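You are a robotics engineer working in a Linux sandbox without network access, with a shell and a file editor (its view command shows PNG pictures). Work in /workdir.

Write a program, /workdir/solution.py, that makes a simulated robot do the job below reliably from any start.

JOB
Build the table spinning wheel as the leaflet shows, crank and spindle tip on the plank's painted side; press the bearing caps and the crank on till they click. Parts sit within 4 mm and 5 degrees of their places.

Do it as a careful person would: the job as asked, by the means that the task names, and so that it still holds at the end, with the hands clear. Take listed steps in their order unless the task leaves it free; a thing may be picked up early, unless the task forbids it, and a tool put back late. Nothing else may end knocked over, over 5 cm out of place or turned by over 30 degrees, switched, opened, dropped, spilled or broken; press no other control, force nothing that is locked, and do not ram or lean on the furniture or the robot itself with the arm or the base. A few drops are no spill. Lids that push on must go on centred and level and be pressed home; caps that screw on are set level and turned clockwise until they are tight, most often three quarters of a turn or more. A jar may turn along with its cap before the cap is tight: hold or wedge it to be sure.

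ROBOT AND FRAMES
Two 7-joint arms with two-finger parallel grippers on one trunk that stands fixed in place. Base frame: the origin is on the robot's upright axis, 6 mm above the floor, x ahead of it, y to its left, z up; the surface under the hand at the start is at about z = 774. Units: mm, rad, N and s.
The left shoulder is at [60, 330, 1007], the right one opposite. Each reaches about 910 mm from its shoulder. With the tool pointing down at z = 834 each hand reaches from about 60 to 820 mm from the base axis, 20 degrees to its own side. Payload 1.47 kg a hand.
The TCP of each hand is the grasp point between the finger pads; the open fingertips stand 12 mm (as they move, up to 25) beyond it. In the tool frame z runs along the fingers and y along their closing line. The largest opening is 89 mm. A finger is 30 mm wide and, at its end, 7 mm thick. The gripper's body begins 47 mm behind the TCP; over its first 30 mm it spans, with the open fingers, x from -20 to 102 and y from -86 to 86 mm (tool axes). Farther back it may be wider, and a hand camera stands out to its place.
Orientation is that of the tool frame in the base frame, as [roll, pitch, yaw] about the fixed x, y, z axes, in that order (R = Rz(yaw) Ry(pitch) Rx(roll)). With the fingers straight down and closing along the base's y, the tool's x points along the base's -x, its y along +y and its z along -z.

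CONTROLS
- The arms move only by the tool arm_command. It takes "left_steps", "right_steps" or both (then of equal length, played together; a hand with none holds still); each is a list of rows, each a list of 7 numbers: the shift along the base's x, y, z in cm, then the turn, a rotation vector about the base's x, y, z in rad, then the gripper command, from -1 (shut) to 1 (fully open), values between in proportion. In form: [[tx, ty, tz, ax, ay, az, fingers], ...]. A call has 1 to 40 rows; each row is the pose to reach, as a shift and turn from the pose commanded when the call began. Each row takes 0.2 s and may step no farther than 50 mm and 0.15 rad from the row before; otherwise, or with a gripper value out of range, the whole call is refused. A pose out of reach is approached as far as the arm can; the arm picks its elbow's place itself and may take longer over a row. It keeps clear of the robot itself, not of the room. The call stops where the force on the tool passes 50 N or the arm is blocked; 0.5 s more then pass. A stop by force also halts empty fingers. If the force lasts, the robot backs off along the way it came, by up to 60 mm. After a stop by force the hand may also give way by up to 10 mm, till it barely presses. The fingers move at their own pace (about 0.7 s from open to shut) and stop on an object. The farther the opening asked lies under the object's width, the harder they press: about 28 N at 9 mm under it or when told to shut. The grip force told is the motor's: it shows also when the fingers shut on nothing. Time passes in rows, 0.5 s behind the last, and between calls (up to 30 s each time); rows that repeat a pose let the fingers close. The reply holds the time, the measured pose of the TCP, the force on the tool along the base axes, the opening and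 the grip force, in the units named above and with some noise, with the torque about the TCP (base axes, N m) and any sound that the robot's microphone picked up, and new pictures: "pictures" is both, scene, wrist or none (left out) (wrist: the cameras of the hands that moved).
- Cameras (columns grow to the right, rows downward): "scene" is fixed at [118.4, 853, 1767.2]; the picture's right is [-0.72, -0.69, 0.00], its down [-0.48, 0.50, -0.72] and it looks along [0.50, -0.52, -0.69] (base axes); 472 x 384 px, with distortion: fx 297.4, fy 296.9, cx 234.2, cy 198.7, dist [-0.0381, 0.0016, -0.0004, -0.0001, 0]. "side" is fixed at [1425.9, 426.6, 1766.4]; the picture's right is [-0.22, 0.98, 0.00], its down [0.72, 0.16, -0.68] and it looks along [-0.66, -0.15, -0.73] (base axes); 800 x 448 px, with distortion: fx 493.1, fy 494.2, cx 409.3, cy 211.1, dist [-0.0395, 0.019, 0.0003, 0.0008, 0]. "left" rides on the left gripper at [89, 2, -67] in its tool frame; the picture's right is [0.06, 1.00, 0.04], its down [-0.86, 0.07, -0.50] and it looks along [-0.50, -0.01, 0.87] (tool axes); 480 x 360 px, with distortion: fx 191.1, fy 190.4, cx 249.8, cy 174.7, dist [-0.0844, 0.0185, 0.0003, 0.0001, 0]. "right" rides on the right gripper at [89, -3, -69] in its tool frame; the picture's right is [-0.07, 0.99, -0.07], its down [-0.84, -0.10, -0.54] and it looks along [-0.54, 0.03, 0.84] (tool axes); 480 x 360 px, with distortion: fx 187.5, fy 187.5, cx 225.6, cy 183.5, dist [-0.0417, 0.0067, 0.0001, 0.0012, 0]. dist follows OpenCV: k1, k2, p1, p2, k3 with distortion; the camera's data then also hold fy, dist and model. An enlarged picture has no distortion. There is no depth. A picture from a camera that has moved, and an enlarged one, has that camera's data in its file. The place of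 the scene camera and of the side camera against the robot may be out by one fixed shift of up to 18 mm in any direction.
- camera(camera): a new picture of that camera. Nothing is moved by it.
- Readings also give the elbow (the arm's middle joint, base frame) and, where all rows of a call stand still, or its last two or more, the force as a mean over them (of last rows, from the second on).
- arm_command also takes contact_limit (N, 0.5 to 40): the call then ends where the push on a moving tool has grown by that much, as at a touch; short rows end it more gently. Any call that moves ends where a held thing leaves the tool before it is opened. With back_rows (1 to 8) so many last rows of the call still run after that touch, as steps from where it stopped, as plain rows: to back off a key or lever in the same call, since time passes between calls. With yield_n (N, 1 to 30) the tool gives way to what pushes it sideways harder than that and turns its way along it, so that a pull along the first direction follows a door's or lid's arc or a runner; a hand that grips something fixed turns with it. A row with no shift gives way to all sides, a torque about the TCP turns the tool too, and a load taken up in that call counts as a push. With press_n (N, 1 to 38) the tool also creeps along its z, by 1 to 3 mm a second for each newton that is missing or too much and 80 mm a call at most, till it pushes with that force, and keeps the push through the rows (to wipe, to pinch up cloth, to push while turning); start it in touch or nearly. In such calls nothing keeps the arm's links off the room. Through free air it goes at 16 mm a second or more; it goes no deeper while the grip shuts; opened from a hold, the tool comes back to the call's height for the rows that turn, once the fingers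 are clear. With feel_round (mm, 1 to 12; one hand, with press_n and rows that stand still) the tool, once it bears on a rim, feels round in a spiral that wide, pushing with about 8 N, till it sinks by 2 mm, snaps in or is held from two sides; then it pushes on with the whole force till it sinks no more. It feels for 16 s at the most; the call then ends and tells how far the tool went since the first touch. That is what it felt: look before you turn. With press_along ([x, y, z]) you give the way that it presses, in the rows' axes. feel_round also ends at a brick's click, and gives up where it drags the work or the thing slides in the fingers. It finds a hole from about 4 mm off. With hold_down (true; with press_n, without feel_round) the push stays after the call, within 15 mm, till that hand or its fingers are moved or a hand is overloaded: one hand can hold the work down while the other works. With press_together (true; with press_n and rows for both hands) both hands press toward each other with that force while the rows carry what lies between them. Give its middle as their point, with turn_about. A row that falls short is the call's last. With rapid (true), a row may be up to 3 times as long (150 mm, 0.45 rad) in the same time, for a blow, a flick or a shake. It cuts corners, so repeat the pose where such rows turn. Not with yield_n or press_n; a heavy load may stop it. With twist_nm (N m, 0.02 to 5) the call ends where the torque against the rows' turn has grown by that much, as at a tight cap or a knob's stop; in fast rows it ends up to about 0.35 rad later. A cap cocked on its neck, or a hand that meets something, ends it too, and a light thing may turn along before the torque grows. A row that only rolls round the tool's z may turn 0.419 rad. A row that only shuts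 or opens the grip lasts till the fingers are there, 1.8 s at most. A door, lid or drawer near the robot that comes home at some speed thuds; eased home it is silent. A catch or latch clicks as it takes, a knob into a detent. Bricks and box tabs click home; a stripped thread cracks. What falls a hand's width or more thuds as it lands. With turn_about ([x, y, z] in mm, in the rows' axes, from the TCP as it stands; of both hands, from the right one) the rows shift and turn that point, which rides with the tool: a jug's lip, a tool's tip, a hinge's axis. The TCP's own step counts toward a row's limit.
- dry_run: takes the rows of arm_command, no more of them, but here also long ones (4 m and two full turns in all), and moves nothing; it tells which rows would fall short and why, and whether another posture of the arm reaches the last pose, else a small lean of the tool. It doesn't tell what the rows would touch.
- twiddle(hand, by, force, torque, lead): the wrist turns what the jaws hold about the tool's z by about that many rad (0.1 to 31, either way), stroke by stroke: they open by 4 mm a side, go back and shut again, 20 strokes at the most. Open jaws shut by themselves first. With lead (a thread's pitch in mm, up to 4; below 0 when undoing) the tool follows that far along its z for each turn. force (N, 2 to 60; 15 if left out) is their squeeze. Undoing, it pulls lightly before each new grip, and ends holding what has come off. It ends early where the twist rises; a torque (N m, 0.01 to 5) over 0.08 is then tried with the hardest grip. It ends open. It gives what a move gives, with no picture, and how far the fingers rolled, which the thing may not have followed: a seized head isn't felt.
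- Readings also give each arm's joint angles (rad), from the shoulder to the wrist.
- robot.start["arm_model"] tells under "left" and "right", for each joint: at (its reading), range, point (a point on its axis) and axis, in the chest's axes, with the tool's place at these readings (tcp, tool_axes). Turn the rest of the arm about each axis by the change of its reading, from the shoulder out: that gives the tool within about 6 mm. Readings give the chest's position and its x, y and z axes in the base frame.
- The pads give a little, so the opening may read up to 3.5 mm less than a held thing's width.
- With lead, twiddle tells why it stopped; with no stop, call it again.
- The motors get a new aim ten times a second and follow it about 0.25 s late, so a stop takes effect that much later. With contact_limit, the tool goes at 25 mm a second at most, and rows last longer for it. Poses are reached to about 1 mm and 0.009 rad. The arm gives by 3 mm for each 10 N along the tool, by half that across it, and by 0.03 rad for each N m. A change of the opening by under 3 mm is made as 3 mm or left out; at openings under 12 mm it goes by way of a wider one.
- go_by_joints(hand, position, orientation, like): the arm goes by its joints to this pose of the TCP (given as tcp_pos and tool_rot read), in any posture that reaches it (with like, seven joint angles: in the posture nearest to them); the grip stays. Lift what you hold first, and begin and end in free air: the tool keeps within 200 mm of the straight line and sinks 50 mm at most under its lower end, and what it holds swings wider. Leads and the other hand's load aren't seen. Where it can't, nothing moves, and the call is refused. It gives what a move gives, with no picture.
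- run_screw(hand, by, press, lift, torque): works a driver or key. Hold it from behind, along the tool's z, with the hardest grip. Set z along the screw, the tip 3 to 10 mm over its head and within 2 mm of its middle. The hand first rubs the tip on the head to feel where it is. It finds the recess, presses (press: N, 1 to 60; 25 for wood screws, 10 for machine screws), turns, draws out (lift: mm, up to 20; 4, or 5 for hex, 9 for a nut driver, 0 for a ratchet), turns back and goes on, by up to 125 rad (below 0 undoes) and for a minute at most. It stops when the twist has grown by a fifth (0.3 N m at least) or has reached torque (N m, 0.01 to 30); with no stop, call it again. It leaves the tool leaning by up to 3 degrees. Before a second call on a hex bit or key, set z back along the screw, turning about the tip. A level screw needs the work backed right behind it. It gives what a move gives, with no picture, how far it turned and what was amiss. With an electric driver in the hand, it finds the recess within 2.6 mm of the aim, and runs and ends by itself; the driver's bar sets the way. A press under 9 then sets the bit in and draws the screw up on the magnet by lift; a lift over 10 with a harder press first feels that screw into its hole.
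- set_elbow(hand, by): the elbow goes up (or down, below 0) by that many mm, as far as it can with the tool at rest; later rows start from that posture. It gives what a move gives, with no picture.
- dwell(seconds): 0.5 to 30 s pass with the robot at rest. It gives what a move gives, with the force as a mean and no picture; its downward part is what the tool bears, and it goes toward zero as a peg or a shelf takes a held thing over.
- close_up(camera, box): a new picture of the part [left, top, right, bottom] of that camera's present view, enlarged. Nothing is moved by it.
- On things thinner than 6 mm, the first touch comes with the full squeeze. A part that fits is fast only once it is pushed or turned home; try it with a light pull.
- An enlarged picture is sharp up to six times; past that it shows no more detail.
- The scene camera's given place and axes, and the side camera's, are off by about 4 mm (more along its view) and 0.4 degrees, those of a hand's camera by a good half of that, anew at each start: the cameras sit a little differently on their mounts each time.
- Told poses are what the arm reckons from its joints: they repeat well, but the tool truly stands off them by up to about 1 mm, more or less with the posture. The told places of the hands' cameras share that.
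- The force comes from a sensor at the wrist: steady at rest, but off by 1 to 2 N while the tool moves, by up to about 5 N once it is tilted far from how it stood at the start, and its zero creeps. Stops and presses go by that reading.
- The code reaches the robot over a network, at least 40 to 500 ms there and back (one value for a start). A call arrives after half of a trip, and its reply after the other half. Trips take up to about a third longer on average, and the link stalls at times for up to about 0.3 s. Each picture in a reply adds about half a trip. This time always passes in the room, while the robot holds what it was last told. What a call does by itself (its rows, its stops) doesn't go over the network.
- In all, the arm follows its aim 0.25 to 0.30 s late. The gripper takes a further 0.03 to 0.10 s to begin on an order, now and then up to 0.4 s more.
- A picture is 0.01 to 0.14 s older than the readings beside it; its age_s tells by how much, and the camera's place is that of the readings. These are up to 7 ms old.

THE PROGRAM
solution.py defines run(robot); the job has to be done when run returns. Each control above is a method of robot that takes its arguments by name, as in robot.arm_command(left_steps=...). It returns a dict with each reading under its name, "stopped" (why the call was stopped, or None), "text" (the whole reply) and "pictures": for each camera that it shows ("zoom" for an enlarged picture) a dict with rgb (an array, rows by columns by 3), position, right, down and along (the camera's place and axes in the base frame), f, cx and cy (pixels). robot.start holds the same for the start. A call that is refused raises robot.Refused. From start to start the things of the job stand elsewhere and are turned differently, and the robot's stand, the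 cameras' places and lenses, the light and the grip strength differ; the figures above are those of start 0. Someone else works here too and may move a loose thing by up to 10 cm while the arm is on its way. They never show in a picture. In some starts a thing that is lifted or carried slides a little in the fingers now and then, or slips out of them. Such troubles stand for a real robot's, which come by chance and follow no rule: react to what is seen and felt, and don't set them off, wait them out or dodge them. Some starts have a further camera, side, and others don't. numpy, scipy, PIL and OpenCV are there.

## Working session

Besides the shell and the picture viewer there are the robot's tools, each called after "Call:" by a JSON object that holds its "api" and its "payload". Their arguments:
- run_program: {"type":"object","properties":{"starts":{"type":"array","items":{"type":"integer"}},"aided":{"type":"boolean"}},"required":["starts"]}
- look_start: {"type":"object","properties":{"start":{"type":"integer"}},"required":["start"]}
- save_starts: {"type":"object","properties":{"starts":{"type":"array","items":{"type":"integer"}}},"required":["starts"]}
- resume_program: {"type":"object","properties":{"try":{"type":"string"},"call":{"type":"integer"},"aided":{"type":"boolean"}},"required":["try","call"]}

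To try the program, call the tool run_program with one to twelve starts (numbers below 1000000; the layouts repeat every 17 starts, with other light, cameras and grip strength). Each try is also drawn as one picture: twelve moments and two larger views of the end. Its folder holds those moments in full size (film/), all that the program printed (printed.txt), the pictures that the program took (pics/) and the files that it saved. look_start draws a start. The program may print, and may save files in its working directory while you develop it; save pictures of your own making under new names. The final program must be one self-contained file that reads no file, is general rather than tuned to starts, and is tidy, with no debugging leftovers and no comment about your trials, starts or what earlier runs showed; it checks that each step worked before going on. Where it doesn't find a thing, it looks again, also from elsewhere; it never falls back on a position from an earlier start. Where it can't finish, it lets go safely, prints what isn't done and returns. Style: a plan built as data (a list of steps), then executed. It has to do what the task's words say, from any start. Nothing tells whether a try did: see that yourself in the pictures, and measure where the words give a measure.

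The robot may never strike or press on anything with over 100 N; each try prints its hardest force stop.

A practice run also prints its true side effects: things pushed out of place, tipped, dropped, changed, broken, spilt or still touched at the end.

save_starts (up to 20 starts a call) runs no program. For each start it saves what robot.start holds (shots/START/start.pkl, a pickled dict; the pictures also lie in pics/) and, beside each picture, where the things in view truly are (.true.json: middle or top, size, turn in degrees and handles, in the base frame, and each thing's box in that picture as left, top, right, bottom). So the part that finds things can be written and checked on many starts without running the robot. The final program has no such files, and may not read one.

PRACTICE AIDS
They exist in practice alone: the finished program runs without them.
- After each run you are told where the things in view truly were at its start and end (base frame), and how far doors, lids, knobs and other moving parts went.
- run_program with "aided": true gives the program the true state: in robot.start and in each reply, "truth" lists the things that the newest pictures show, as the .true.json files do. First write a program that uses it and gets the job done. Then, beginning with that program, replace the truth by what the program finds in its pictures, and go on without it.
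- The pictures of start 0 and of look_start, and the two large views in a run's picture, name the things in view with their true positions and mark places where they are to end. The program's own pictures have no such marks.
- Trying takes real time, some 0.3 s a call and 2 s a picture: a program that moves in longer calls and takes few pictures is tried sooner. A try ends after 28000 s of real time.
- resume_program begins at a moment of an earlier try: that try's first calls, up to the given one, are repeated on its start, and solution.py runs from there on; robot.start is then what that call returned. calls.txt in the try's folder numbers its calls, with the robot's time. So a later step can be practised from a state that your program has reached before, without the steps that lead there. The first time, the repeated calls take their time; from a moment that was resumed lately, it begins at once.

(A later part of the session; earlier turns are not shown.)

```bash
cd /workdir && cat src/i_*.py
```

```text
# ---------------------------------------------------------------------------- choosing grips

STEEPEST_LEAN = 1.35
GOOD_ENOUGH, SET_DOWN_COST, HANDOVER_COST = 4.0, 2.0, 3.0
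MEETING_SPOTS = (440, 310), (500, 310)
STEP_ASIDE = 130
PEG_OPENING, LONGEST_DRAG = 24, 45
Holds = namedtuple("Holds", "tools openings costs")
Leg = namedtuple("Leg", "arm hold opening start end")
Carry = namedtuple("Carry", "cost legs")


@lru_cache(None)
def all_holds(kind, scale):
    """Every pose of the tool on a part of this kind, with the opening to come with and a cost."""
    rows, cloud = [], thinned(kind.shape(scale).cloud, 800)
    for grip in kind.grips:
        width = grip.width * scale
        for flip, turn, (depth, shallow), aside in itertools.product(
                (1, -1), np.arange(24) * PI / 12, ((19, 0), (12, 0.1), (6, 0.5)), (0, -8, 8)):
            y = grip.closing * flip
            z = rot(grip.closing * turn) @ (X if grip.closing[2] else Z)
            rotation = np.column_stack([np.cross(y, z), y, z])
            tool = pose(rotation, grip.point * scale - rotation @ [aside, 0, fingertip(width) - depth])
            if gripper_gap(tool, width + 4, cloud) > 0:
                rows.append((tool, round(width + 2 * kind.play), grip.cost + shallow + 0.05 * abs(aside)))
    return Holds(*map(np.array, zip(*rows)))


def pushes():
    """Poses of the tool in which the shut fingers push along z on the origin: end on, side on or with an edge."""
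    rows = []
    for k in range(-6, 7):
        rotation = rot(Y * k * PI / 12)
        touching = [-15 * np.sign(k), 0, fingertip(0) - 8 * (abs(k) == 6)]
        rows.append((pose(rotation, -rotation @ touching), 0, 0 if k % 6 == 0 else 0.6 + abs(np.sin(k * PI / 6))))
    return Holds(*map(np.array, zip(*rows)))


def drawn_back(tool):
    return shifted(tool, -45 * tool[:3, 2])


def outside(tool):
    """The pose from which the open fingers can rise: drawn back if one of them lies under the other."""
    return drawn_back(tool) if abs(tool[2, 1]) > 0.17 else tool


class Station:
    """Equivalent poses of a part, and what it costs each arm to take it or leave it there with each hold.

    The costs are lower bounds till confirm has looked for collisions.
    """

    def __init__(self, obstacles, arms, cloud, frames, holds, entry=0 * Z):
        self.obstacles, self.arms, self.cloud, self.frames, self.holds, self.entry = obstacles, arms, cloud, frames, holds, entry
        tools = self.tools()
        lean = angle(tools[..., :3, 2], -Z)
        usable = lean < STEEPEST_LEAN
        for opening in np.unique(holds.openings):
            chosen = usable & (holds.openings == opening)[:, None]
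            corners = carried(tools[chosen], np.vstack([grid(*box) for box in gripper_boxes(opening)]))
            usable[chosen] = self.over_ground(corners)
        tools = tools[usable]
        lever = norm((tools[:, :3, 3] - apply(frames[0], cloud.mean(0)))[:, :2], axis=1)
        leaning = 0.8 * lean[usable] ** 2 + 2 * np.maximum(lean[usable] - 1, 0)
        self.costs = np.full((len(arms), *lean.shape), np.inf, np.float32)
        for costs, arm in zip(self.costs, arms):
            strain = np.maximum(arm.strain(tools), arm.strain(shifted(tools, entry), 1) if entry.any() else 0)
            costs[usable] = strain + leaning + abs(tools[:, 2, 1]) + 0.01 * lever
        self.costs += holds.costs[:, None] / 2
        self.confirmed = np.zeros(self.costs.shape, bool)

    def tools(self):
        return self.frames @ self.holds.tools[:, None]

    @cached_property
    def least(self):
        return self.costs.min(2)

    def over_ground(self, points):
        return (points[..., 2] - self.obstacles.ground[cells(points)]).min(-1) > LEAST_GAP

    def surcharge(self, arm, hold, frame):
        obstacles, tool, opening = self.obstacles, frame @ self.holds.tools[hold], self.holds.openings[hold]
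        own, hand = apply(frame, self.cloud), gripper_points(opening)
        if (not self.over_ground(apply(tool, hand)) or obstacles.rise(arm.links(tool), LINK_RADIUS)
                or passing_gap([tool], opening, obstacles.cloud) < LEAST_GAP):
            return np.inf
        free, entered = outside(tool), shifted(tool, self.entry)
        if passing_gap([tool, free, shifted(free, Z * (np.ptp(own[:, 2]) + 12))], opening, own) < LEAST_GAP:
            return np.inf
        body = np.vstack([hand, apply(inv(tool), thinned(own, 1500))])
        ways = [[tool, turn_off, obstacles.lifted(arm, turn_off, 16, body)] for turn_off in (entered, free)]
        gap = min(passing_gap(way, opening, obstacles.cloud) for way in ways)
        if gap < LEAST_GAP:
            return np.inf
        hidden = obstacles.hidden_share(thinned(own, 40), (tool @ arm.mount)[:3, 3]) if opening else 0
        overhead = max(arm.strain(way[2], 1) for way in ways)
        return 3 / gap - 0.15 + 1.5 * hidden + max(overhead - arm.strain(tool), 0)

    def confirm(self, hand, hold):
        """Whether the least cost of this hand and hold was final; it comes nearer to being so."""
        turn = self.costs[hand, hold].argmin()
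        if self.confirmed[hand, hold, turn]:
            return True
        self.confirmed[hand, hold, turn] = True
        self.charge(hand, hold, self.surcharge(self.arms[hand], hold, self.frames[turn]))
        return False

    def charge(self, hand, hold, more):
        self.costs[hand, hold, self.costs[hand, hold].argmin()] += more
        self.least[hand, hold] = self.costs[hand, hold].min()

    def frame(self, hand, hold):
        return self.frames[self.costs[hand, hold].argmin()]

    def leg(self, hand, hold, start, end):
        return Leg(self.arms[hand], self.holds.tools[hold], self.holds.openings[hold], start, end)

    def choices(self):
        """The arms and poses of the tool that serve here, the cheapest first."""
        while self.least.min() < np.inf:
            hand, hold = np.unravel_index(self.least.argmin(), self.least.shape)
            if self.confirm(hand, hold):
                yield self.arms[hand], self.frame(hand, hold) @ self.holds.tools[hold]
                self.charge(hand, hold, np.inf)


def in_one_hand(start, end, limit):
    """The cheapest way under the limit to carry a part between two stations with one grip, or None."""
    while True:
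        costs = start.least + end.least
        hand, hold = np.unravel_index(costs.argmin(), costs.shape)
        if not costs[hand, hold] < limit:
            return None
        if end.confirm(hand, hold) and start.confirm(hand, hold):
            return Carry(costs[hand, hold], [end.leg(hand, hold, start.frame(hand, hold), end.frame(hand, hold))])


def parting(arm, tool):
    """The poses by which a hand leaves a handover."""
    return [tool, drawn_back(tool), shifted(drawn_back(tool), Y * arm.side * STEP_ASIDE)]


def hands_pass(frame, legs, gap):
    """Whether each of two hands can come to the part and leave it while the other holds it."""
    return all(passing_gap(parting(one.arm, frame @ one.hold), one.opening,
                           apply(frame @ other.hold, gripper_points(other.opening))) > gap
               for one, other in (legs, legs[::-1]))


def meeting(table, legs):
    """The pose of a part in which two hands come to it from their own sides, or None."""
    down = unit(sum(leg.hold[:3, 2] for leg in legs))
    across = unit(sum(-leg.arm.side * leg.hold[:3, 2] for leg in legs))
    between_hands = pose(np.column_stack([np.cross(down, across), across, -down]), sum(leg.hold[:3, 3] for leg in legs) / 2)
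    frames = np.array([pose(rot(Y * pitch), (x, 0, table + height)) @ inv(between_hands)
                       for pitch in (0, -0.35, -0.7) for x, height in MEETING_SPOTS])
    strain = sum(leg.arm.strain(tools) for leg in legs
                 for tools in np.swapaxes([parting(leg.arm, frame @ leg.hold) for frame in frames], 0, 1))
    frame = frames[strain.argmin()]
    return frame if strain.min() < 3 and hands_pass(frame, legs, 7) else None


def from_hand_to_hand(start, end, limit):
    """The cheapest way under the limit to carry a part between two stations with a handover, or None."""
    best = None
    for giver, taker in ((0, 1), (1, 0)):
        gives = np.flatnonzero(start.least[giver] + end.least[taker].min() + HANDOVER_COST < limit)
        takes = np.flatnonzero(end.least[taker] + start.least[giver].min() + HANDOVER_COST < limit)
        a, b = start.holds.tools[gives][:, None], end.holds.tools[takes]
        spread = angle(a[..., :3, 2], b[..., :3, 2])
        apart = norm(a @ [0, 0, 10, 1] - b @ [0, 0, 10, 1], axis=-1) + 1e-6
        pairing = np.where((abs(spread - 1.8) < 0.8) & (apart > 34), HANDOVER_COST + (spread - 1.8) ** 2 + 40 / apart, np.inf)
        pairing += (start.holds.costs[gives][:, None] + end.holds.costs[takes]) / 2
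        for _ in range(min(3 * pairing.size, 3000)):
            costs = pairing + start.least[giver, gives][:, None] + end.least[taker, takes]
            i, j = np.unravel_index(costs.argmin(), costs.shape)
            if not costs[i, j] < limit:
                break
            if end.confirm(taker, takes[j]) and start.confirm(giver, gives[i]):
                give = start.leg(giver, gives[i], start.frame(giver, gives[i]), None)
                take = end.leg(taker, takes[j], None, end.frame(taker, takes[j]))
                frame = meeting(start.obstacles.bench.table, [give, take])
                pairing[i, j] = np.inf
                if frame is not None:
                    best, limit = Carry(costs[i, j], [give._replace(end=frame), take._replace(start=frame)]), costs[i, j]
    return best


def in_any_way(start, end, limit):
    return in_one_hand(start, end, limit) or from_hand_to_hand(start, end, limit)


def free_places(obstacles, part, downs):
    """Poses in which the part can be set down on a board or on the plank."""
    bench = obstacles.bench
    holes = np.vstack([*bench.holes, apply(bench.plank.pose, SOCKETS * bench.scale)])
    taken = cKDTree(np.vstack([obstacles.cloud, *(holes + way * 8 for way in circle(8))])[:, :2])
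    rests = [frame for down in downs for frame in headings(resting(part.shape, down), part.kind.turns, 12)]
    places = []
    for support in bench.supports:
        half = support.shape.corners.max(0)[:2]
        for spot in grid(*[np.linspace(30 - size, size - 30, int(size / 35) + 1) for size in half], [0]):
            for frame in (shifted(rest, spot) for rest in rests):
                corners = apply(frame, thinned(part.shape.cloud, 80))
                if (abs(corners[:, :2]) < half - 6).all() and taken.query(apply(support.pose, corners)[:, :2])[0].min() > 20:
                    places.append(support.pose @ frame)
    return thinned(np.array(places), 4000 // (part.kind.turns + 15))


def tipped(part, toward, by):
    """The part's pose when it is tipped over the cheek of its cradle that faces that point."""
    axle, hub = part.pose[:3, 2], part.pose[:3, 3]
    axle = axle * np.sign(axle @ (toward - hub))
    return turned(part.pose, rot(np.cross(Z, axle) * by), hub + axle * part.kind.cradle[2])


def plan_carry(obstacles, arms, part, target, entry, placers):
    """How to carry a part toward the target, where one of the placers leaves it, and whether that ends there.

    Where no single grip serves, it goes from hand to hand, or is set down on the way to be taken anew.
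    """
    kind, holds = part.kind, all_holds(part.kind, part.shape.scale)

    def station(frames, *more):
        return Station(obstacles, arms, part.shape.cloud, np.array(frames), holds, *more)

    start = station([*spun(part.pose, kind.turns), *(tipped(part, 0 * X, by) for by in kind.tips)])
    start.costs[..., kind.turns:] += 14 * np.array(kind.tips)
    end = station(spun(target, kind.turns), entry)
    end.costs[[arm not in placers for arm in arms]] = np.inf
    if not any(start.choices()):
        raise Trouble(f"no hand can take the {kind.name}")
    if not any(end.choices()):
        raise OutOfReach(f"no hand can place the {kind.name}")
    direct = in_one_hand(start, end, np.inf) or Carry(np.inf, [])
    if direct.cost < GOOD_ENOUGH:
        return direct, True
    best = direct = from_hand_to_hand(start, end, direct.cost) or direct
    for carry, downs in ((in_one_hand, kind.downs[:1]), (in_one_hand, kind.downs[1:2]), (in_any_way, kind.downs[:1])):
        stops = [station(spun(frame, kind.turns)) for frame in free_places(obstacles, part, downs)]
        stops.sort(key=lambda stop: sum(min((stop.least + other.least).min(), 20) for other in (start, end)))
        for stop in stops[:60 if carry is in_one_hand else 8]:
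            first = carry(start, stop, best.cost - SET_DOWN_COST - end.least.min() - stop.least.min() - 0.3)
            second = first and carry(stop, end, best.cost - SET_DOWN_COST - first.cost - 0.3)
            if second:
                best = Carry(first.cost + SET_DOWN_COST + second.cost, first.legs)
        if best.legs:
            return best, best is direct
    raise Trouble(f"no grips take the {kind.name} to its place")


def held_station(obstacles, arm, frames, entry=0 * Z):
    """A station for the arm's load, as it is held."""
    load = arm.load
    holds = Holds(inv(load.offset)[None], np.array([round(load.width + 2 * load.part.kind.play)]), np.zeros(1))
    return Station(obstacles, [arm], load.part.shape.cloud, np.array(frames), holds, entry)


def plan_rest(obstacles, arm):
    """A pose in which the arm can set its load down as it holds it; if need be, one from which it topples."""
    part = arm.load.part
    for down in (*part.kind.downs, arm.load.offset[2, :3]):
        frames = [frame for place in free_places(obstacles, part, [down]) for frame in spun(place, part.kind.turns)]
        for _, tool in held_station(obstacles, arm, frames).choices() if frames else ():
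            return tool @ arm.load.offset
    raise Trouble(f"there is no room to set the {part.kind.name} down")


def plan_drag(obstacles, arms):
    """The arm, the pose of its tool on the peg and the shift that draw the plank nearer, clear of the boards."""
    bench = obstacles.bench
    peg = bench.plank.pose @ pose(position=np.array([*PEG, 20]) * bench.scale)
    holds = Holds(pose(DOWN, Z * fingertip(8))[None], np.array([PEG_OPENING]), np.zeros(1))
    for turn in (0, 0.5, -0.5, 1, -1):
        shift = rot(Z * turn) @ X * -LONGEST_DRAG
        if not any((footprint(bench.plank.corners + shift) & footprint(board.corners)).any() for board in bench.boards):
            for arm, tool in Station(obstacles, arms, np.zeros((1, 3)), spun(peg, ROUND), holds, shift).choices():
                return arm, tool, shift
    raise Trouble("the plank cannot be drawn nearer")


def plan_pushes(obstacles, arms, spot, way):
    """A station for shut fingers that push on the spot along the way."""
    obstacles.cloud = obstacles.cloud[norm(obstacles.cloud - spot, axis=1) > 25]
    return Station(obstacles, arms, Z[None] * 20, spun(pose(swing(Z, way), spot), ROUND), pushes(), -way * 10)
```

```bash
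cd /workdir && cat src/k_*.py src/l_*.py
```

```text
# ---------------------------------------------------------------------------- looking round

CALIBRATION_VIEWS = (340, -2.1, 0), (330, -0.8, -0.6), (520, 0, 0), (330, 0.8, 0.3), (340, 2.1, -0.3)
PLANK_AREAS = (560, 30), (600, 150), (600, -120), (470, 0), (700, 0)
BOARD_AREAS = (640, 340), (640, 220), (640, 460), (520, 340), (740, 340)
SURE, LIKELY = 0.75, 0.36
DEPTH_NOISE = 2.5
STANDING = 8, 8, 0.02, 0.001, 0.001, 0.2
STORED = 8, 8, 0.3, 0.002, 0.002, 0.2
LYING = 8, 8, 2, 0.1, 0.1, 0.3
SEATED = 1, 1, 0.5, 0.02, 0.02, 0.05
OFFERED = 0.5, 0.5, 0.5, 0.02, 0.02, 0.02
HELD = 1, 1, 0.3, 0.01, 0.01, 0.04


class Scout(Mover):
    """Finds the things with the hand cameras and keeps the bench up to date."""

    def __init__(self, robot):
        super().__init__(robot)
        self.last_seen = {}

    def sight(self, arm, points, margin=10.0):
        """An enlarged picture of the points, and what may hide things in it."""
        blockers = [(thing.shape, thing.pose) for thing in self.bench.parts + self.bench.supports]
        for hand in self.arms:
            blockers.append((gripper_shape(round(hand.opening)), hand.pose))
            if hand.load:
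                blockers.append((hand.load.part.shape, hand.pose @ hand.load.offset))
        return arm.look(points, margin), blockers

    def look_down_on(self, arm, centre, distance, aside=0.0):
        way = Z + rot(Z * aside) @ unit((arm.shoulder - centre) * [1, 1, 0]) * (0.55 if aside else 0.15)
        self.go_to_see(arm, centre, distance, lambda tools, eyes: 5 * angle(eyes - centre, way)
                       + 0.4 * abs(arm.posture(tools).roll))

    def two_sights(self, points, distance, arm=None):
        centre, sights = (points.min(0) + points.max(0)) / 2, []
        arm = arm or self.viewer(centre)
        for aside in (-1.1, 1.1):
            self.look_down_on(arm, centre, distance, aside * arm.side)
            sights.append(self.sight(arm, points))
        return sights

    def survey(self):
        self.bench = Bench()
        self.calibrate()
        self.take_stock([self.find_board(arm) for arm in self.arms[::-1]])
        self.bench.surveyed = True
        self.find_missing()

    def spot_plank(self, arm):
        for x, y in PLANK_AREAS:
            centre = np.array([x, y, self.bench.table + PLANK_SIZE[2]])
            self.look_down_on(arm, centre, 470)
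            found = spot_plank(arm.look(centre, 300), centre, self.bench.scale)
            if found is not None:
                return found
        raise Trouble("the plank was not found")

    def sight_plank(self, arm, shape, rough):
        """Fits the plank's sockets in the arm's present view, from a pose that may be 20 mm off."""
        sockets = apply(rough, SOCKETS * shape.scale)
        views = [arm.look(group, 32) for group in (sockets[:2], sockets[2:])]
        shifts = grid(np.arange(-20, 21), np.arange(-20, 21), [0])
        starts = [shifted(rough, unit(rough[:3, 3] - views[0].eye) * depth) for depth in range(-28, 29, 4)]
        scores = np.array([sum(view.likeness(shape, start, shifts, 1.5, []) for view in views) for start in starts])
        start, shift = np.unravel_index(scores.argmax(), scores.shape)
        hand = [(gripper_shape(round(arm.opening)), arm.pose)]
        result = fit(shape, shifted(starts[start], shifts[shift]), [(view, hand) for view in views],
                     (10, 10, 10, 0.02, 0.02, 0.05), pivot=0 * Z, reaches=(4, 3, 2, 1, 0.7, 0.7))
        if result.support > SURE:
            return Sighting(arm, views[0].told, inv(views[0].pose) @ result.pose, shape.scale, result.information)
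        return None

    def feel_plank(self, arm, plank):
        """The height of the plank's top, by a light touch of the fingertips."""
        tools = np.array([plank @ pose(rot(Z * turn) @ DOWN, (x, 0, fingertip(18) + 10))
                          for turn in (0, PI) for x in (-40, 0, 100)])
        arm.asked_opening = 18
        self.travel(arm, tools[arm.strain(shifted(tools, Z * 200)).argmin()])
        if not arm.nudge(-Z * 18, pace=1.5, contact_limit=3)["stopped"]:
            raise Trouble("the plank is not where it was seen")
        height = arm.pose[2, 3] - fingertip(arm.opening)
        self.withdraw(arm)
        arm.asked_opening = FULL_OPENING
        return height

    def calibrate(self):
        """Measures the plank, and on it how the cameras truly sit on the hands."""
        bench, sightings = self.bench, []
        for arm in self.arms:
            plank = self.spot_plank(arm)
            for distance, roll, lean in CALIBRATION_VIEWS:
                self.go_to_see(arm, plank[:3, 3], distance, lambda tools, eyes: 2 * abs(tools[:, 2, 0] + lean)
                               + 2 * abs(arm.posture(tools).roll - roll))
                seen = self.sight_plank(arm, plank_shape(bench.scale), plank)
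                if seen:
                    sightings.append(seen)
                    plank, bench.scale, seats, worst = calibrate(sightings, self.arms)
                    arm.correction = seats[arm]
            if sum(seen.arm is arm for seen in sightings) < 4 or worst > 8:
                raise Trouble("the views of the plank do not agree")
        plank, bench.scale, seats, _ = calibrate(sightings, self.arms, [self.feel_plank(arm, plank)])
        for arm in self.arms:
            arm.correction = seats[arm]
        bench.plank = Thing(plank_shape(bench.scale), plank)
        bench.table = plank[2, 3] - PLANK_SIZE[2] * bench.scale

    def find_slab(self, arm, size, centre):
        """The pose of a board or plank of that size near the centre, by its outline, or None."""
        shape = slab_shape(self.bench.scale, *size)
        self.look_down_on(arm, centre, 470)
        sights = [self.sight(arm, centre, shape.radius + 100)]
        sights = [(view, [blocker for blocker in blockers if blocker[0].radius < 160]) for view, blockers in sights]
        spots = grid(np.arange(-150, 150, 5), np.arange(-200, 200, 5), [0]) + centre
        fits = [fit(shape, start, sights, STANDING, reaches=(8, 6, 4, 2, 1.5))
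                for start in search(shape, 2, [pose()], spots, sights, 5)]
        best = max(fits, key=lambda result: result.support * min(1, result.seen / 120))
        return best.pose if best.support > 0.5 else None

    def find_board(self, arm):
        """Finds the parts board on the arm's side; returns the spots on it and two sights of them."""
        shape = slab_shape(self.bench.scale, *BOARD_SIZE)
        for x, y in BOARD_AREAS:
            found = self.find_slab(arm, BOARD_SIZE, np.array([x, y * arm.side, self.bench.table + BOARD_SIZE[2] * shape.scale]))
            if found is not None:
                break
        else:
            raise Trouble(f"no parts board was found on the {arm.name}")
        board = Thing(shape, found)
        self.bench.boards.append(board)
        sights = self.two_sights(np.vstack([board.corners, board.middle + Z * 170]), 340, arm)
        spots = apply(board.pose, grid(*[np.arange(-half, half, 2.5) for half in shape.corners.max(0)[:2]], [0]))
        arm.balance = white_balance(sights[0][0], spots)
        for view, _ in sights:
            view.balance = arm.balance
        return spots, sights

    def take_stock(self, looks):
        """Finds the parts on the boards, the large ones first since they may hide others."""
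        bench = self.bench
        for kind in sorted((step.kind for step in PLAN), key=lambda kind: -kind.shape(1).radius):
            part, score = max((self.best_match(kind, [scaled(kind.stored, bench.scale)], *look, STORED) for look in looks),
                              key=lambda match: match[1])
            if score < LIKELY:
                continue
            bench.parts.append(part)
            foot = pose(rot(Z * heading(part.pose)), [*part.pose[:2, 3], bench.boards[0].pose[2, 3]])
            if kind.cradle:
                bench.cradles.append(Thing(cradle_shape(bench.scale, *kind.cradle), foot))
            if kind.stored[2, 3] < 0:
                bench.holes.append(foot[:3, 3])
            for _, sights in looks:
                for _, blockers in sights:
                    blockers.append((part.shape, part.pose))

    def best_match(self, kind, rests, spots, sights, slack):
        """The likeliest further part of this kind on the spots, and its agreement with the pictures."""
        shape = kind.shape(self.bench.scale)
        for part in self.bench.parts:
            spots = spots[norm((spots - part.middle)[:, :2], axis=1) > 15]
        fits = [fit(shape, start, sights, slack, reaches=(4, 3, 2, 1.2, 1))
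                for start in search(shape, kind.turns, rests, spots, sights, 2.5)]
        return max(((Thing(shape, result.pose, kind), agreement(shape, result, sights)) for result in fits),
                   key=lambda match: match[1], default=(None, 0))

    def lose(self, part):
        self.bench.parts = [other for other in self.bench.parts if other is not part]
        self.last_seen[part.kind] = part.middle

    def find_missing(self):
        known = self.bench.parts + [arm.load.part for arm in self.arms if arm.load]
        for kind in (Counter(step.kind for step in PLAN) - Counter(part.kind for part in known)).elements():
            self.find(kind)

    def find(self, kind):
        """Searches the bench for a part that may lie in any way, first round where it was last seen."""
        bench = self.bench
        first = [self.last_seen[kind]] if kind in self.last_seen else [board.middle for board in bench.boards]
        further = sorted(grid((380, 660), (-420, -140, 140, 420), [0]), key=lambda centre: norm(centre - first[0]))
        rests = [resting(kind.shape(bench.scale), down) for down in kind.downs] + [scaled(kind.stored, bench.scale)]
        for centre in first + further:
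            spots = grid(*[np.arange(-150, 150, 2.5)] * 2, [0]) + centre
            spots[:, 2] = bench.levels()[cells(spots)]
            part, score = self.best_match(kind, rests, spots, self.two_sights(spots, 400), LYING)
            if score > 0.6 * LIKELY:
                bench.parts.append(part)
                if self.match(part, self.close_sights(part), LYING):
                    return
                bench.parts.remove(part)

    def relocate(self, support):
        """Looks whether the plank or a board has been moved."""
        size = PLANK_SIZE if support is self.bench.plank else BOARD_SIZE
        found = self.find_slab(self.viewer(support.middle), size, support.pose[:3, 3])
        if found is not None:
            found = min(spun(found, 2), key=lambda frame: norm(frame - support.pose))
            if norm(apply(found - support.pose, support.shape.corners)[:, :2], axis=1).max() > 5:
                self.bench.slide(support, pose(rot(Z * heading(found)), [*found[:2, 3], support.pose[2, 3]]))

    def match(self, thing, sights, slack, **options):
        """Corrects the thing's pose by the sights; whether they show it there."""
        frame, score = refit(thing.shape, thing.pose, sights, slack, **options)
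        if score > LIKELY:
            thing.pose = frame
        return score > LIKELY

    def close_sights(self, part):
        return self.two_sights(part.corners, 200 + part.shape.radius)

    def match_seated(self, part, sights):
        """Like match; one of the sights is enough, since spokes may hide the part in the other."""
        return any(self.match(part, chosen, SEATED) for chosen in (sights, sights[:1], sights[1:]))

    def update(self, arm, thing, slack, **options):
        """Looks at a thing from where the arm is."""
        return self.match(thing, [self.sight(arm, thing.corners)], slack, **options)

    def update_load(self, arm):
        """Sees how the part sits in the fingers; the first look, before it is lifted, is the yardstick."""
        load, tool = arm.load, arm.pose
        ray = tool[:3, :3] @ unit(Z * 8 - arm.mount[:3, 3])
        load.part.pose = before = shifted(tool @ load.offset, ray * (load.bias or 0))
        pivot = apply(inv(load.offset), Z * 8)
        if not self.update(arm, load.part, HELD, axes=tool[:3, [2, 0, 1]], pivot=pivot):
            return False
        farther = apply(load.part.pose - before, pivot) @ ray
        if load.bias is None:
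            load.bias, farther = farther, 0
        load.offset = inv(tool) @ shifted(load.part.pose, -ray * (load.bias + farther * (abs(farther) < DEPTH_NOISE)))
        return True

    def update_plank(self, arm, near):
        """Corrects the plank's pose by its sockets round that point."""
        plank = self.bench.plank
        pivot = apply(inv(plank.pose), near) * [1, 1, 0]
        sockets = SOCKETS * self.bench.scale
        nearest = sockets[np.argsort(norm(sockets - pivot, axis=1))[:2]]
        points = apply(plank.pose, np.vstack([spot + circle(4) * 14 for spot in (pivot, *nearest)]))
        if not self.match(plank, [self.sight(arm, points)], (8, 8, 0.02, 1e-4, 1e-4, 0.01), pivot=pivot):
            raise Trouble("the plank has moved")


# ---------------------------------------------------------------------------- handling parts

HOVER, HOME = 12, 3.5
STUCK_PULL, HARDEST_PUSH = 3.2, 40.0


class Handler(Scout):
    """Takes parts, passes them on, lets go of them and presses on them."""

    def clasp(self, part, leg, tool):
        """Brings the open fingers round the part and shuts them."""
        arm = leg.arm
        self.creep(arm, tool)
        arm.grip(0)
        if abs(arm.opening + 2 * part.kind.play - leg.opening) > 5:
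            arm.grip(leg.opening)
            raise Trouble(f"the fingers missed the {part.kind.name}")
        arm.load = Load(part, inv(arm.pose) @ tool @ inv(leg.hold), arm.opening)
        arm.way_back = []

    def pick(self, part, leg, way_out):
        arm, planned = leg.arm, leg.start @ leg.hold
        hold = inv(part.pose) @ planned
        arm.asked_opening = FULL_OPENING
        self.travel(arm, Obstacles(self.bench).lifted(arm, outside(planned), 12))
        if not self.update(arm, part, STANDING):
            self.lose(part)
            raise Trouble(f"the {part.kind.name} is not where it was")
        tool = part.pose @ hold
        if norm((tool - planned)[:3, 3]) > 5 or norm(motion(planned, tool)[3:]) > 0.1:
            raise Trouble(f"the {part.kind.name} has moved")
        arm.grip(leg.opening)
        arm.settle(self.obstacles(arm).lifted(arm, outside(tool), 12))
        if outside(tool) is not tool:
            self.creep(arm, outside(tool))
            arm.way_back = [arm.pose]
        self.clasp(part, leg, tool)
        self.bench.parts.remove(part)
        self.update_load(arm)
        if way_out[2] > 0.5:
            self.lift(arm)
        else:
            self.creep(arm, shifted(arm.pose, way_out * 25))

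    def lift(self, arm):
        """Lifts the load off its place; one that sticks in its hole is rocked till it comes."""
        part, unloaded, start = arm.load.part, arm.force[2], arm.pose[2, 3]
        rocked = 0
        while arm.pose[2, 3] < start + 20:
            pull = unloaded - arm.force[2]
            if pull < STUCK_PULL:
                arm.nudge(Z * (4 if rocked or arm.pose[2, 3] < start + 5 else 8), pace=4)
                continue
            if rocked > 30:
                arm.nudge(-Z * 8, pace=2, contact_limit=pull)
                self.release(arm)
                raise Trouble(f"the {part.kind.name} is stuck")
            tool, frame = arm.pose, arm.pose @ arm.load.offset
            axis, foot = frame[:3, 0] if rocked % 4 == 3 else frame[:3, 1], apply(frame, Z * 6)
            arm.command([motion(tool, turned(tool, rot(axis * 0.065 * side), foot)) for side in (1, 1, -1, -1) * 3 + (0,)])
            rocked += 1

    def hand_over(self, give, take):
        giver, taker, part = give.arm, take.arm, give.arm.load.part
        self.travel(giver, give.end @ inv(giver.load.offset))
        self.update_load(giver)
        part.pose = giver.pose @ giver.load.offset
        if not hands_pass(part.pose, [give._replace(hold=inv(giver.load.offset)), take], 3):
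            raise Trouble(f"the {part.kind.name} has slid in the fingers")
        _, near, aside = parting(taker, part.pose @ take.hold)
        taker.asked_opening = take.opening
        self.cross(taker, aside)
        taker.way_back = [near, aside]
        taker.follow([near], pace=15)
        if not self.update(taker, part, OFFERED):
            raise Trouble(f"the {part.kind.name} was not seen in the {giver.name} hand")
        self.clasp(part, take, part.pose @ take.hold)
        giver.load = None
        giver.grip(give.opening)
        giver.way_back = parting(giver, giver.pose)[1:]
        self.update_load(taker)
        self.park(giver)

    def offer(self, arm, hover):
        """Brings the load to that pose of the tool and sees how it sits, from higher up if it is hidden there."""
        obstacles, load = self.obstacles(arm), arm.load
        spots = apply(load.offset, thinned(load.part.shape.cloud, 40))
        tools = shifted(np.tile(hover, (7, 1, 1)), np.outer(np.arange(7) * 15, Z))
        tools = arm.eased(tools, tools[:, :3, 3])
        hidden = np.array([obstacles.hidden_share(apply(tool, spots), (tool @ arm.mount)[:3, 3]) for tool in tools])
        best = np.argmin(np.maximum(hidden, 0.2) + np.isinf(arm.strain(tools, 1)))
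        self.cross(arm, tools[best])
        if hidden[best] < 0.5 and not self.update_load(arm):
            raise Trouble(f"the {load.part.kind.name} was not seen in the fingers")
        self.creep(arm, hover)

    def lower(self, arm, target, way, depth):
        """Slides the load to the target till it bears, feeling round if it catches; returns how far it is short."""
        def shortfall():
            return (target - arm.pose @ arm.load.offset)[:3, 3] @ way

        arm.settle(shifted(target, -way * (depth + 4)) @ inv(arm.load.offset), arm.load.offset[:3, 3])
        arm.nudge(way * (depth + 9), pace=2.5, contact_limit=TOUCH)
        if depth and shortfall() > HOME:
            arm.command(np.zeros((5, 6)), press_n=9, feel_round=3, press_along=way.tolist())
        return shortfall()

    def release(self, arm):
        load, arm.load = arm.load, None
        load.part.pose = arm.pose @ load.offset
        self.bench.parts.append(load.part)
        arm.grip(load.width + 2 * load.part.kind.play)
        tool = arm.pose
        arm.way_back = [] if outside(tool) is tool else [outside(tool)]
        self.withdraw(arm)
        arm.grip(FULL_OPENING)

    def set_down(self, arm, target):
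        part = arm.load.part
        self.travel(arm, shifted(target, Z * HOVER) @ inv(arm.load.offset))
        self.update_load(arm)
        self.lower(arm, target, -Z, 0)
        self.release(arm)
        part.pose = target

    def put_away(self, arm):
        """Sets the load down on a free spot, so that it can be taken anew."""
        self.withdraw(arm)
        self.update_load(arm)
        self.set_down(arm, plan_rest(Obstacles(self.bench), arm))

    def reach_for(self, arm, tool, way):
        """Brings the shut fingers along the way to that pose."""
        self.withdraw(arm)
        arm.grip(0)
        self.cross(arm, shifted(tool, -way * 8))
        arm.way_back = [arm.pose]
        arm.settle(tool, Z * fingertip(0))

    def press(self, arm, way, backer=None):
        """Pushes ever harder along the way till a click is heard, while the backer holds against it."""
        pushes = {arm: way, backer: -way} if backer else {arm: way}
        anchors = {hand: apply(hand.pose, Z * 20) for hand in pushes}
        sent = {hand: np.zeros(3) for hand in pushes}
        unloaded = arm.force

        def play(shifts, shares):
            steps = {}
            for hand, shift in shifts.items():
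                sent[hand] = sent[hand] + shift
                steps.update(hand.steps(np.outer(shares, [*shift, 0, 0, 0])))
            return arm.digest(self.robot.arm_command(**steps))

        for _ in range(30):
            drifts = {hand: apply(hand.pose, Z * 20) - anchors[hand] for hand in pushes}
            missing = HARDEST_PUSH - (unloaded - arm.force) @ way
            if arm.heard_click or missing < 0 or abs(drifts[arm] @ way) > 12:
                break
            drifts[arm] -= way * (drifts[arm] @ way - (drifts[backer] @ way if backer else 0))
            advance = np.clip(missing / 5, 0.8, 2.5)
            if play({hand: advance * push - 0.6 * drifts[hand] for hand, push in pushes.items()}, [1])["stopped"]:
                return
        play({hand: -shift for hand, shift in sent.items()}, np.arange(1, 9) / 8)
```

```bash
cd /workdir && cat src/m_*.py; cat dev/rec.py dev/build.sh dev/t.sh dev/r.sh
```

```text
# ---------------------------------------------------------------------------- building

STEPS = {step.name: step for step in PLAN}
TRIES = 14
TOLERANCE, TILT_TOLERANCE = 4.0, np.radians(5)


class Builder(Handler):
    """Carries out the steps of the plan."""

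    def __init__(self, robot):
        super().__init__(robot)
        self.fitted, self.clicked = {}, set()
        self.placer, self.plank_drawn = None, False

    def drawn_place(self, step):
        return self.bench.plank.pose @ scaled(step.seat, self.bench.scale)

    def place(self, step):
        """Where the step's part belongs, going by how the parts that bear it really stand."""
        drawn = self.drawn_place(step)
        bearers = [(self.fitted[name], self.drawn_place(STEPS[name])) for name in step.on]
        if len(bearers) == 1:
            return bearers[0][0].pose @ inv(bearers[0][1]) @ drawn
        tops = [apply(part.pose - frame, Z * part.shape.corners[:, 2].max()) for part, frame in bearers]
        return shifted(drawn, np.mean(tops, axis=0) * [1, 1, 0]) if tops else drawn

    def way(self, step):
        return self.place(step)[:3, :3] @ step.seat[:3, :3].T @ step.way

    def entry(self, step):
        return -self.way(step) * (step.depth * self.bench.scale + HOVER)

    def loose(self, kind):
        return [part for part in self.bench.parts if part.kind is kind and part not in self.fitted.values()]

    def sits_right(self, step, part):
        place = min(spun(self.drawn_place(step), step.kind.turns), key=lambda frame: norm(frame - part.pose))
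        tilt = angle(part.pose[:3, 2], place[:3, 2]) if step.kind.turns == ROUND else norm(rotvec(part.pose @ inv(place)))
        return norm(apply(part.pose - place, part.shape.middle)) < TOLERANCE and tilt < TILT_TOLERANCE

    def plan(self, step):
        """A loose part for the step, how to carry it, and whether that ends at its place."""
        if not self.loose(step.kind):
            raise Trouble(f"no {step.kind.name} was found")
        target, way, troubles = self.place(step), self.way(step), []
        parts = sorted(self.loose(step.kind), key=lambda part: norm(part.middle - target[:3, 3]))
        arms = sorted(self.arms, key=lambda arm: arm.shoulder @ way)
        for part, placers in itertools.product(parts, [arms[:1], arms[1:]] if step.back_at else [arms]):
            try:
                carry, arrives = plan_carry(Obstacles(self.bench, part), self.arms, part, target, self.entry(step), placers)
                last = carry.legs[-1]
                if arrives and step.back_at:
                    self.plan_backing(step, last.arm, last.end @ last.hold)
                return part, carry, arrives
            except Trouble as trouble:
                troubles.append(trouble)
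        raise troubles[0]

    def plan_press(self, step, arms, obstacles):
        """The arm and the pose of its tool for pressing the step's part home."""
        spot = apply(self.fitted[step.name].pose, Z * step.press_at * self.bench.scale)
        for choice in plan_pushes(obstacles, arms, spot, self.way(step)).choices():
            return choice
        raise Trouble(f"no hand can press on the {step.name}")

    def plan_backing(self, step, arm, tool):
        """The pose in which the other hand backs the step's bearer and leaves room for the arm at that pose."""
        backer, way, bearer = self.other(arm), self.way(step), STEPS[step.on[0]]
        spot, drawn = (apply(frame, Z * step.back_at * self.bench.scale)
                       for frame in (self.fitted[bearer.name].pose, self.drawn_place(bearer)))
        station = plan_pushes(Obstacles(self.bench), [backer], spot + way * (way @ (drawn - spot)), -way)
        apart = cKDTree(arm.spine(tool)).query(backer.spine(station.tools()))[0].min(-1)
        station.costs += np.where(apart > 125, np.maximum(190 - apart, 0) / 40, np.inf)
        hand = gripper_points(60)
        for _, backing in station.choices():
            obstacles = Obstacles(self.bench, further=backer.cloud(backing, gripper_points(0)))
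            above = obstacles.lifted(arm, tool, 16, hand)
            if (not obstacles.rise(arm.links(tool), LINK_RADIUS) and np.isfinite(arm.strain(above, 1))
                    and passing_gap([tool, above], 60, backer.cloud(backing, gripper_points(0))) > 12):
                return backing
        raise Trouble(f"the {backer.name} hand cannot back the {bearer.name}")

    def make_room(self, step, arm, tool):
        """Takes the other hand out of the way, or behind the part that the arm will push on."""
        if step.back_at:
            backing = self.plan_backing(step, arm, tool)
            self.park_both()
            self.reach_for(self.other(arm), backing, -self.way(step))
        else:
            self.park(self.other(arm))

    def draw_plank_nearer(self):
        arm, tool, shift = plan_drag(Obstacles(self.bench), self.arms)
        arm.asked_opening, self.plank_drawn = PEG_OPENING, True
        self.travel(arm, tool)
        arm.grip(0)
        arm.nudge(shift, pace=3)
        arm.grip(PEG_OPENING)
        self.bench.slide(self.bench.plank, shifted(self.bench.plank.pose, shift))
        self.review()

    def fetch(self, step):
        """Gets a part for the step into a grip that can put it in, or to a spot from where that can be done."""
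        try:
            part, (_, legs), arrives = self.plan(step)
        except OutOfReach:
            if self.plank_drawn:
                raise
            return self.draw_plank_nearer()
        half_in = norm((part.pose - self.place(step))[:3, 3]) < 15
        self.pick(part, legs[0], -self.way(step) if half_in else Z)
        if len(legs) == 2:
            self.hand_over(*legs)
        last = legs[-1]
        if arrives:
            last.arm.load.aim = last.end @ last.hold
        else:
            self.set_down(last.arm, last.end)

    def aim(self, step, arm):
        """The turn about its own z with which the load can be put in as it is held, or None."""
        load, place = arm.load, self.place(step)
        frames = spun(place, step.kind.turns)
        if load.aim is not None:
            off = norm(carried(frames @ inv(load.offset) - load.aim, np.eye(3) * -30), axis=-1).max(-1)
            if off.min() < 6:
                return inv(place) @ frames[off.argmin()]
        for _, load.aim in held_station(Obstacles(self.bench), arm, frames, self.entry(step)).choices():
            return inv(place) @ load.aim @ load.offset
        return None

    def insert(self, step, arm):
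        """Puts the load in its place, or sets it aside if its grip does not serve."""
        load = arm.load
        load.tries += 1
        if load.part.kind is not step.kind or load.tries > 3 or self.aim(step, arm) is None:
            return self.put_away(arm)
        aim = load.aim
        self.make_room(step, arm, aim)
        self.offer(arm, shifted(aim, self.entry(step)))
        if not step.on:
            self.update_plank(arm, self.place(step)[:3, 3])
        seen = [self.update(arm, self.fitted[name], STANDING) for name in step.on]
        if seen and not any(seen) and load.tries == 1:
            raise Trouble(f"the {step.on[0]} is not seen in its place")
        turn = self.aim(step, arm)
        if turn is None or norm(motion(aim, load.aim)[3:]) > 0.25:
            raise Trouble(f"the {step.name} has slid in the fingers")
        target, way = self.place(step) @ turn, self.way(step)
        arm.way_back = [shifted(target, self.entry(step)) @ inv(load.offset)]
        shortfall = self.lower(arm, target, way, step.depth * self.bench.scale)
        if abs(shortfall) > HOME + 1:
            raise Trouble(f"the {step.name} does not go in")
        self.release(arm)
        part, self.placer = load.part, arm
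        part.pose = shifted(part.pose, way * shortfall) @ inv(turn)
        if not (self.update(arm, part, SEATED) and self.sits_right(step, part)):
            self.check(step, part)
        self.fitted[step.name] = part

    def check(self, step, part):
        """Makes sure by a close look that the part sits in the step's place."""
        if not self.match_seated(part, self.close_sights(part)):
            self.lose(part)
            raise Trouble(f"the {step.name} is gone from its place")
        if not self.sits_right(step, part):
            raise Trouble(f"the {step.name} sits askew")

    def press_home(self, step):
        way, backer = self.way(step), self.other(self.placer) if step.back_at else None
        if backer and not backer.parked:
            arm, tool = self.plan_press(step, [self.placer], self.obstacles(self.placer))
        else:
            arm, tool = self.plan_press(step, [self.placer] if backer else self.arms, Obstacles(self.bench))
            self.make_room(step, arm, tool)
        self.reach_for(arm, shifted(tool, -way * 3), way)
        self.press(arm, way, backer)
        self.withdraw(arm)
        arm.grip(FULL_OPENING)
        if backer:
            self.park_both()
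        if not arm.heard_click:
            raise Trouble(f"the {step.name} did not click")

    def advance(self, step):
        """Brings the step one move nearer to being done."""
        holders = [arm for arm in self.arms if arm.load]
        for arm in self.arms:
            arm.heard_click = False
        try:
            if holders:
                self.insert(step, holders[0])
            elif step.name in self.fitted:
                self.press_home(step)
            else:
                self.fetch(step)
        finally:
            if any(arm.heard_click for arm in self.arms):
                self.clicked.add(step.name)

    def free_hands(self):
        """Takes note of what has been dropped, and takes the hands out from among the things."""
        for arm in (self.latest, self.other(self.latest)):
            if arm.dropped:
                arm.load.part.pose = arm.pose @ arm.load.offset
                self.lose(arm.load.part)
                arm.load = None
        if not any(arm.parked for arm in self.arms):
            self.park_both()
        for arm in self.arms:
            self.withdraw(arm)
            arm.grip(0 if arm.load else FULL_OPENING)

    def review(self):
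        """Looks over the whole bench; a step whose part is not in its place any more counts as open."""
        self.free_hands()
        for support in self.bench.supports[:1 if any(arm.load for arm in self.arms) else None]:
            self.relocate(support)
        for end in (-1, 1):
            group = {step: self.fitted[step.name] for step in PLAN if step.name in self.fitted and step.seat[0, 3] * end > 0}
            if not group:
                continue
            sights = self.two_sights(np.vstack([part.corners for part in group.values()]), 320)
            self.match(self.bench.plank, sights, STANDING)
            for step, part in group.items():
                fine = self.match_seated(part, sights) and self.sits_right(step, part)
                if not (fine or step.name in self.clicked or self.attempt(self.check, step, part)):
                    del self.fitted[step.name]
        self.find_missing()

    def let_go(self):
        self.free_hands()
        for arm in self.arms:
            if arm.load:
                self.put_away(arm)
        self.park_both()

    def attempt(self, action, *arguments, times=1):
        """Whether the action went through without trouble, in so many tries."""
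        for _ in range(times):
            try:
                action(*arguments)
                return True
            except (Trouble, self.robot.Refused) as trouble:
                print(f"Trouble: {trouble}")
        return False

    def open_steps(self):
        return [step for step in PLAN if step.name not in self.fitted or step.press_at and step.name not in self.clicked]

    def build(self):
        """Works on the first open step; after a trouble and at the end it looks over everything."""
        tries = Counter()
        while self.open_steps():
            step = self.open_steps()[0]
            tries[step] += 1
            if tries[step] > TRIES:
                return
            if not (self.attempt(self.advance, step) and self.open_steps()):
                self.attempt(self.review, times=3)


def run(robot):
    builder = Builder(robot)
    if builder.attempt(builder.survey, times=3):
        builder.build()
    builder.attempt(builder.let_go, times=3)
    left = [step.name for step in builder.open_steps()]
    print(f"Not done: {', '.join(left)}" if left else "The spinning wheel is built.")


# ---- dev recorder
import pickle as _pk, traceback as _tb
LOG=[]; TAG=['']; NOTE=[]; W=[]; FITS=[]
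np.set_printoptions(precision=1,suppress=True,linewidth=200)
class Rec:
    def __init__(s,r): s._r=r; s.start=r.start; s.Refused=r.Refused; s.last=dict(r.start)
    def __getattr__(s,n):
        def f(**k):
            try: r=getattr(s._r,n)(**k)
            except s.Refused as e:
                print('   ##refused',n,e); raise
            s.last.update(r); L=s.last
            LOG.append(dict(n=len(LOG)+1,call=n,args=k,tag=TAG[0],cam=k.get('camera'),text=r['text'],truth=r.get('truth') if r.get('pictures') else None,
                tcp={h:pose(Rotation.from_euler('xyz',L[h+'_tool_rot']).as_matrix(),L[h+'_tcp_pos']) for h in('left','right')},w={h:L[h+'_gripper_width'] for h in('left','right')},q={h:L[h+'_joint angles'] for h in('left','right')}))
            if n not in('close_up','camera'):
                x=[l for l in r['text'].split('\n') if not re.match(r'(left_|right_|chest|clock|(left|right) joints allow|stops so far)',l)]
                h='left' if 'left_steps' in k else 'right'
                if x: print('   #%d'%len(LOG),re.sub(r'[;.] the commanded pose[^|]*','',' | '.join(x))[:300].replace('the force on the tool','F'),L[h+'_ft_force'])
            return r
        return f
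def _truth(thing):
    T=[l for l in LOG if l['call']=='close_up'][-1]['truth'] or []
    c=apply(thing.pose,thing.shape.middle);nm=thing.kind.name.split()[-1] if thing.kind else 'plank'
    T=[t for t in T if t['name'].split()[-1]==nm]
    return 'err %s'%min((c-t['centre'] for t in T),key=norm) if T else ''
def _wrap(cls,name,after=None,before=None):
    old=getattr(cls,name)
    def new(s,*a,**k):
        b=before(s,*a,**k) if before else None
        r=old(s,*a,**k)
        if after: after(s,r,b,*a,**k)
        return r
    setattr(cls,name,new)
_refit=refit
def refit(shape,frame,sights,slack,**k):
    r=_refit(shape,frame,sights,slack,**k);FITS.append(dict(n=len(LOG),start=frame,end=r[0],score=r[1],slack=slack,k=k));return r
def _upd(s,r,b,thing,sights,slack,*a,**k):
    F=FITS[-1];p=k.get('pivot',thing.shape.middle);A=k['axes'][:,[1,2,0]] if slack is HELD else np.eye(3);F['name']=thing.kind.name if thing.kind else 'plank';F['state']=_state(s);F['views']=len(sights)
    print('  #%d see %s%s %.2f d%s r%s %s'%(len(LOG),'HELD ' if slack is HELD else '',F['name'],F['score'],apply(F['end']-F['start'],p)@A,np.degrees(rotvec(F['end']@inv(F['start'])))@A,_truth(thing)))
def _state(w):
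    b=w.bench
    return dict(n=len(LOG),s=b.scale,table=b.table,P=b.plank.pose,boards=[x.pose for x in b.boards],parts=[(p.kind.name,p.pose) for p in b.parts],fix={a.name:a.correction for a in w.arms},
        bal={a.name:a.balance for a in w.arms},holes=b.holes,cradles=[(c.shape.radius>40,c.pose) for c in b.cradles],clicked=set(w.clicked),placer=w.placer and w.arms.index(w.placer),fitted={k:b.parts.index(p) for k,p in w.fitted.items() if p in b.parts})
def _step(s,step):
    TAG[0]=step.name
    if not any(a.load for a in s.arms): NOTE.append(_state(s));print('== #%d t=%.0f %s'%(len(LOG),s.arms[0].readings['clock'],step.name))
def _done(s,r,b,step,p):
    D=inv(s.bench.plank.pose);d=s.drawn_place(step)
    print('  off',step.name,(apply(p.pose-d,p.shape.middle))@D[:3,:3].T,np.degrees(rotvec(p.pose@inv(d)))@D[:3,:3].T,'' if r else 'WRONG')
_wrap(Scout,'match',_upd);_wrap(Builder,'advance',None,_step);_wrap(Builder,'sits_right',_done)
_wrap(Builder,'review',None,lambda s:print('== #%d review'%len(LOG)))
_wrap(Bench,'slide',None,lambda s,t,f:print('  SLIDE',motion(t.pose,f)*[1,1,1,57,57,57]))
_wrap(Scout,'find',None,lambda s,k:print('  #%d FIND'%len(LOG),k.name,s.last_seen.get(k)))
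_wrap(Scout,'find_slab',lambda s,r,b,arm,size,c:print('  #%d slab'%len(LOG),None if r is None else r[:3,3]-c))
_wrap(Scout,'best_match',lambda s,r,b,kind,rests,*a:len(rests)>1 and print('  #%d best'%len(LOG),r[0].middle,r[0].pose[2,:3],'%.2f'%r[1]))
_wrap(Scout,'feel_plank',lambda s,r,b,arm,P:print('felt %.1f seen %.1f'%(r,P[2,3])))
_wrap(Handler,'pick',None,lambda s,part,leg,w:print('  pick',leg.arm.name,'lean',[round(np.degrees(angle((f@leg.hold)[:3,2],-Z))) for f in(leg.start,leg.end)],'open',leg.opening))
_wrap(Handler,'hand_over',None,lambda s,g,t:print('  handover lean',[round(np.degrees(angle((f@t.hold)[:3,2],-Z))) for f in(t.start,t.end)],'open',t.opening))
_wrap(Handler,'press',lambda s,r,b,*a:print('  #%d-%d pressed'%(b,len(LOG))),lambda *a:len(LOG))
_wrap(Handler,'lift',lambda s,r,b,*a:len(LOG)-b>5 and print('  #%d-%d rocked'%(b,len(LOG))),lambda *a:len(LOG))
_wrap(Handler,'lower',lambda s,r,b,arm,*a:print('  #%d short %.1f w %.1f'%(len(LOG),r,arm.opening)))
_wrap(Arm,'unwind',None,lambda s:print('  unwind',s.name,s.reading('joint angles')))
_run=run
def run(robot):
    try: _run(Rec(robot))
    except Exception: print(_tb.format_exc()[-1000:])
    finally:
        _pk.dump(dict(start={k:v for k,v in robot.start.items()},log=LOG,note=NOTE,fits=FITS),open('log.pkl','wb'))
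        print(' '*3000)
#!/bin/sh
cd /workdir; cat src/*.py "$@" dev/rec.py > solution.py; python3 -m py_compile solution.py
#!/bin/sh
# troubles only
for d in "$@"; do echo "--- $d"; grep -E '^== |Trouble|Not done|built|FIND|SLIDE|WRONG|refused|heard: [^s]|handover|Error|left the|blocked|passed' /workdir/runs/$d/printed.txt | awk '/^== /{h=$0;next}{if(h)printf "%s | ",h;h="";print}' | cut -c1-230; done
#!/bin/sh
# r.sh run from to : printed lines between two call numbers
awk -v a=$2 -v b=$3 '{if(match($0,/#[0-9]+/))n=substr($0,RSTART+1,RLENGTH-1)+0; if(n>=a&&n<=b&&$0!~/^ *$/)print}' /workdir/runs/$1/printed.txt | sed 's/stopped in row/row/; s/ hand): F changed by as much as was asked/) touch/; s/  */ /g' | cut -c1-200
```

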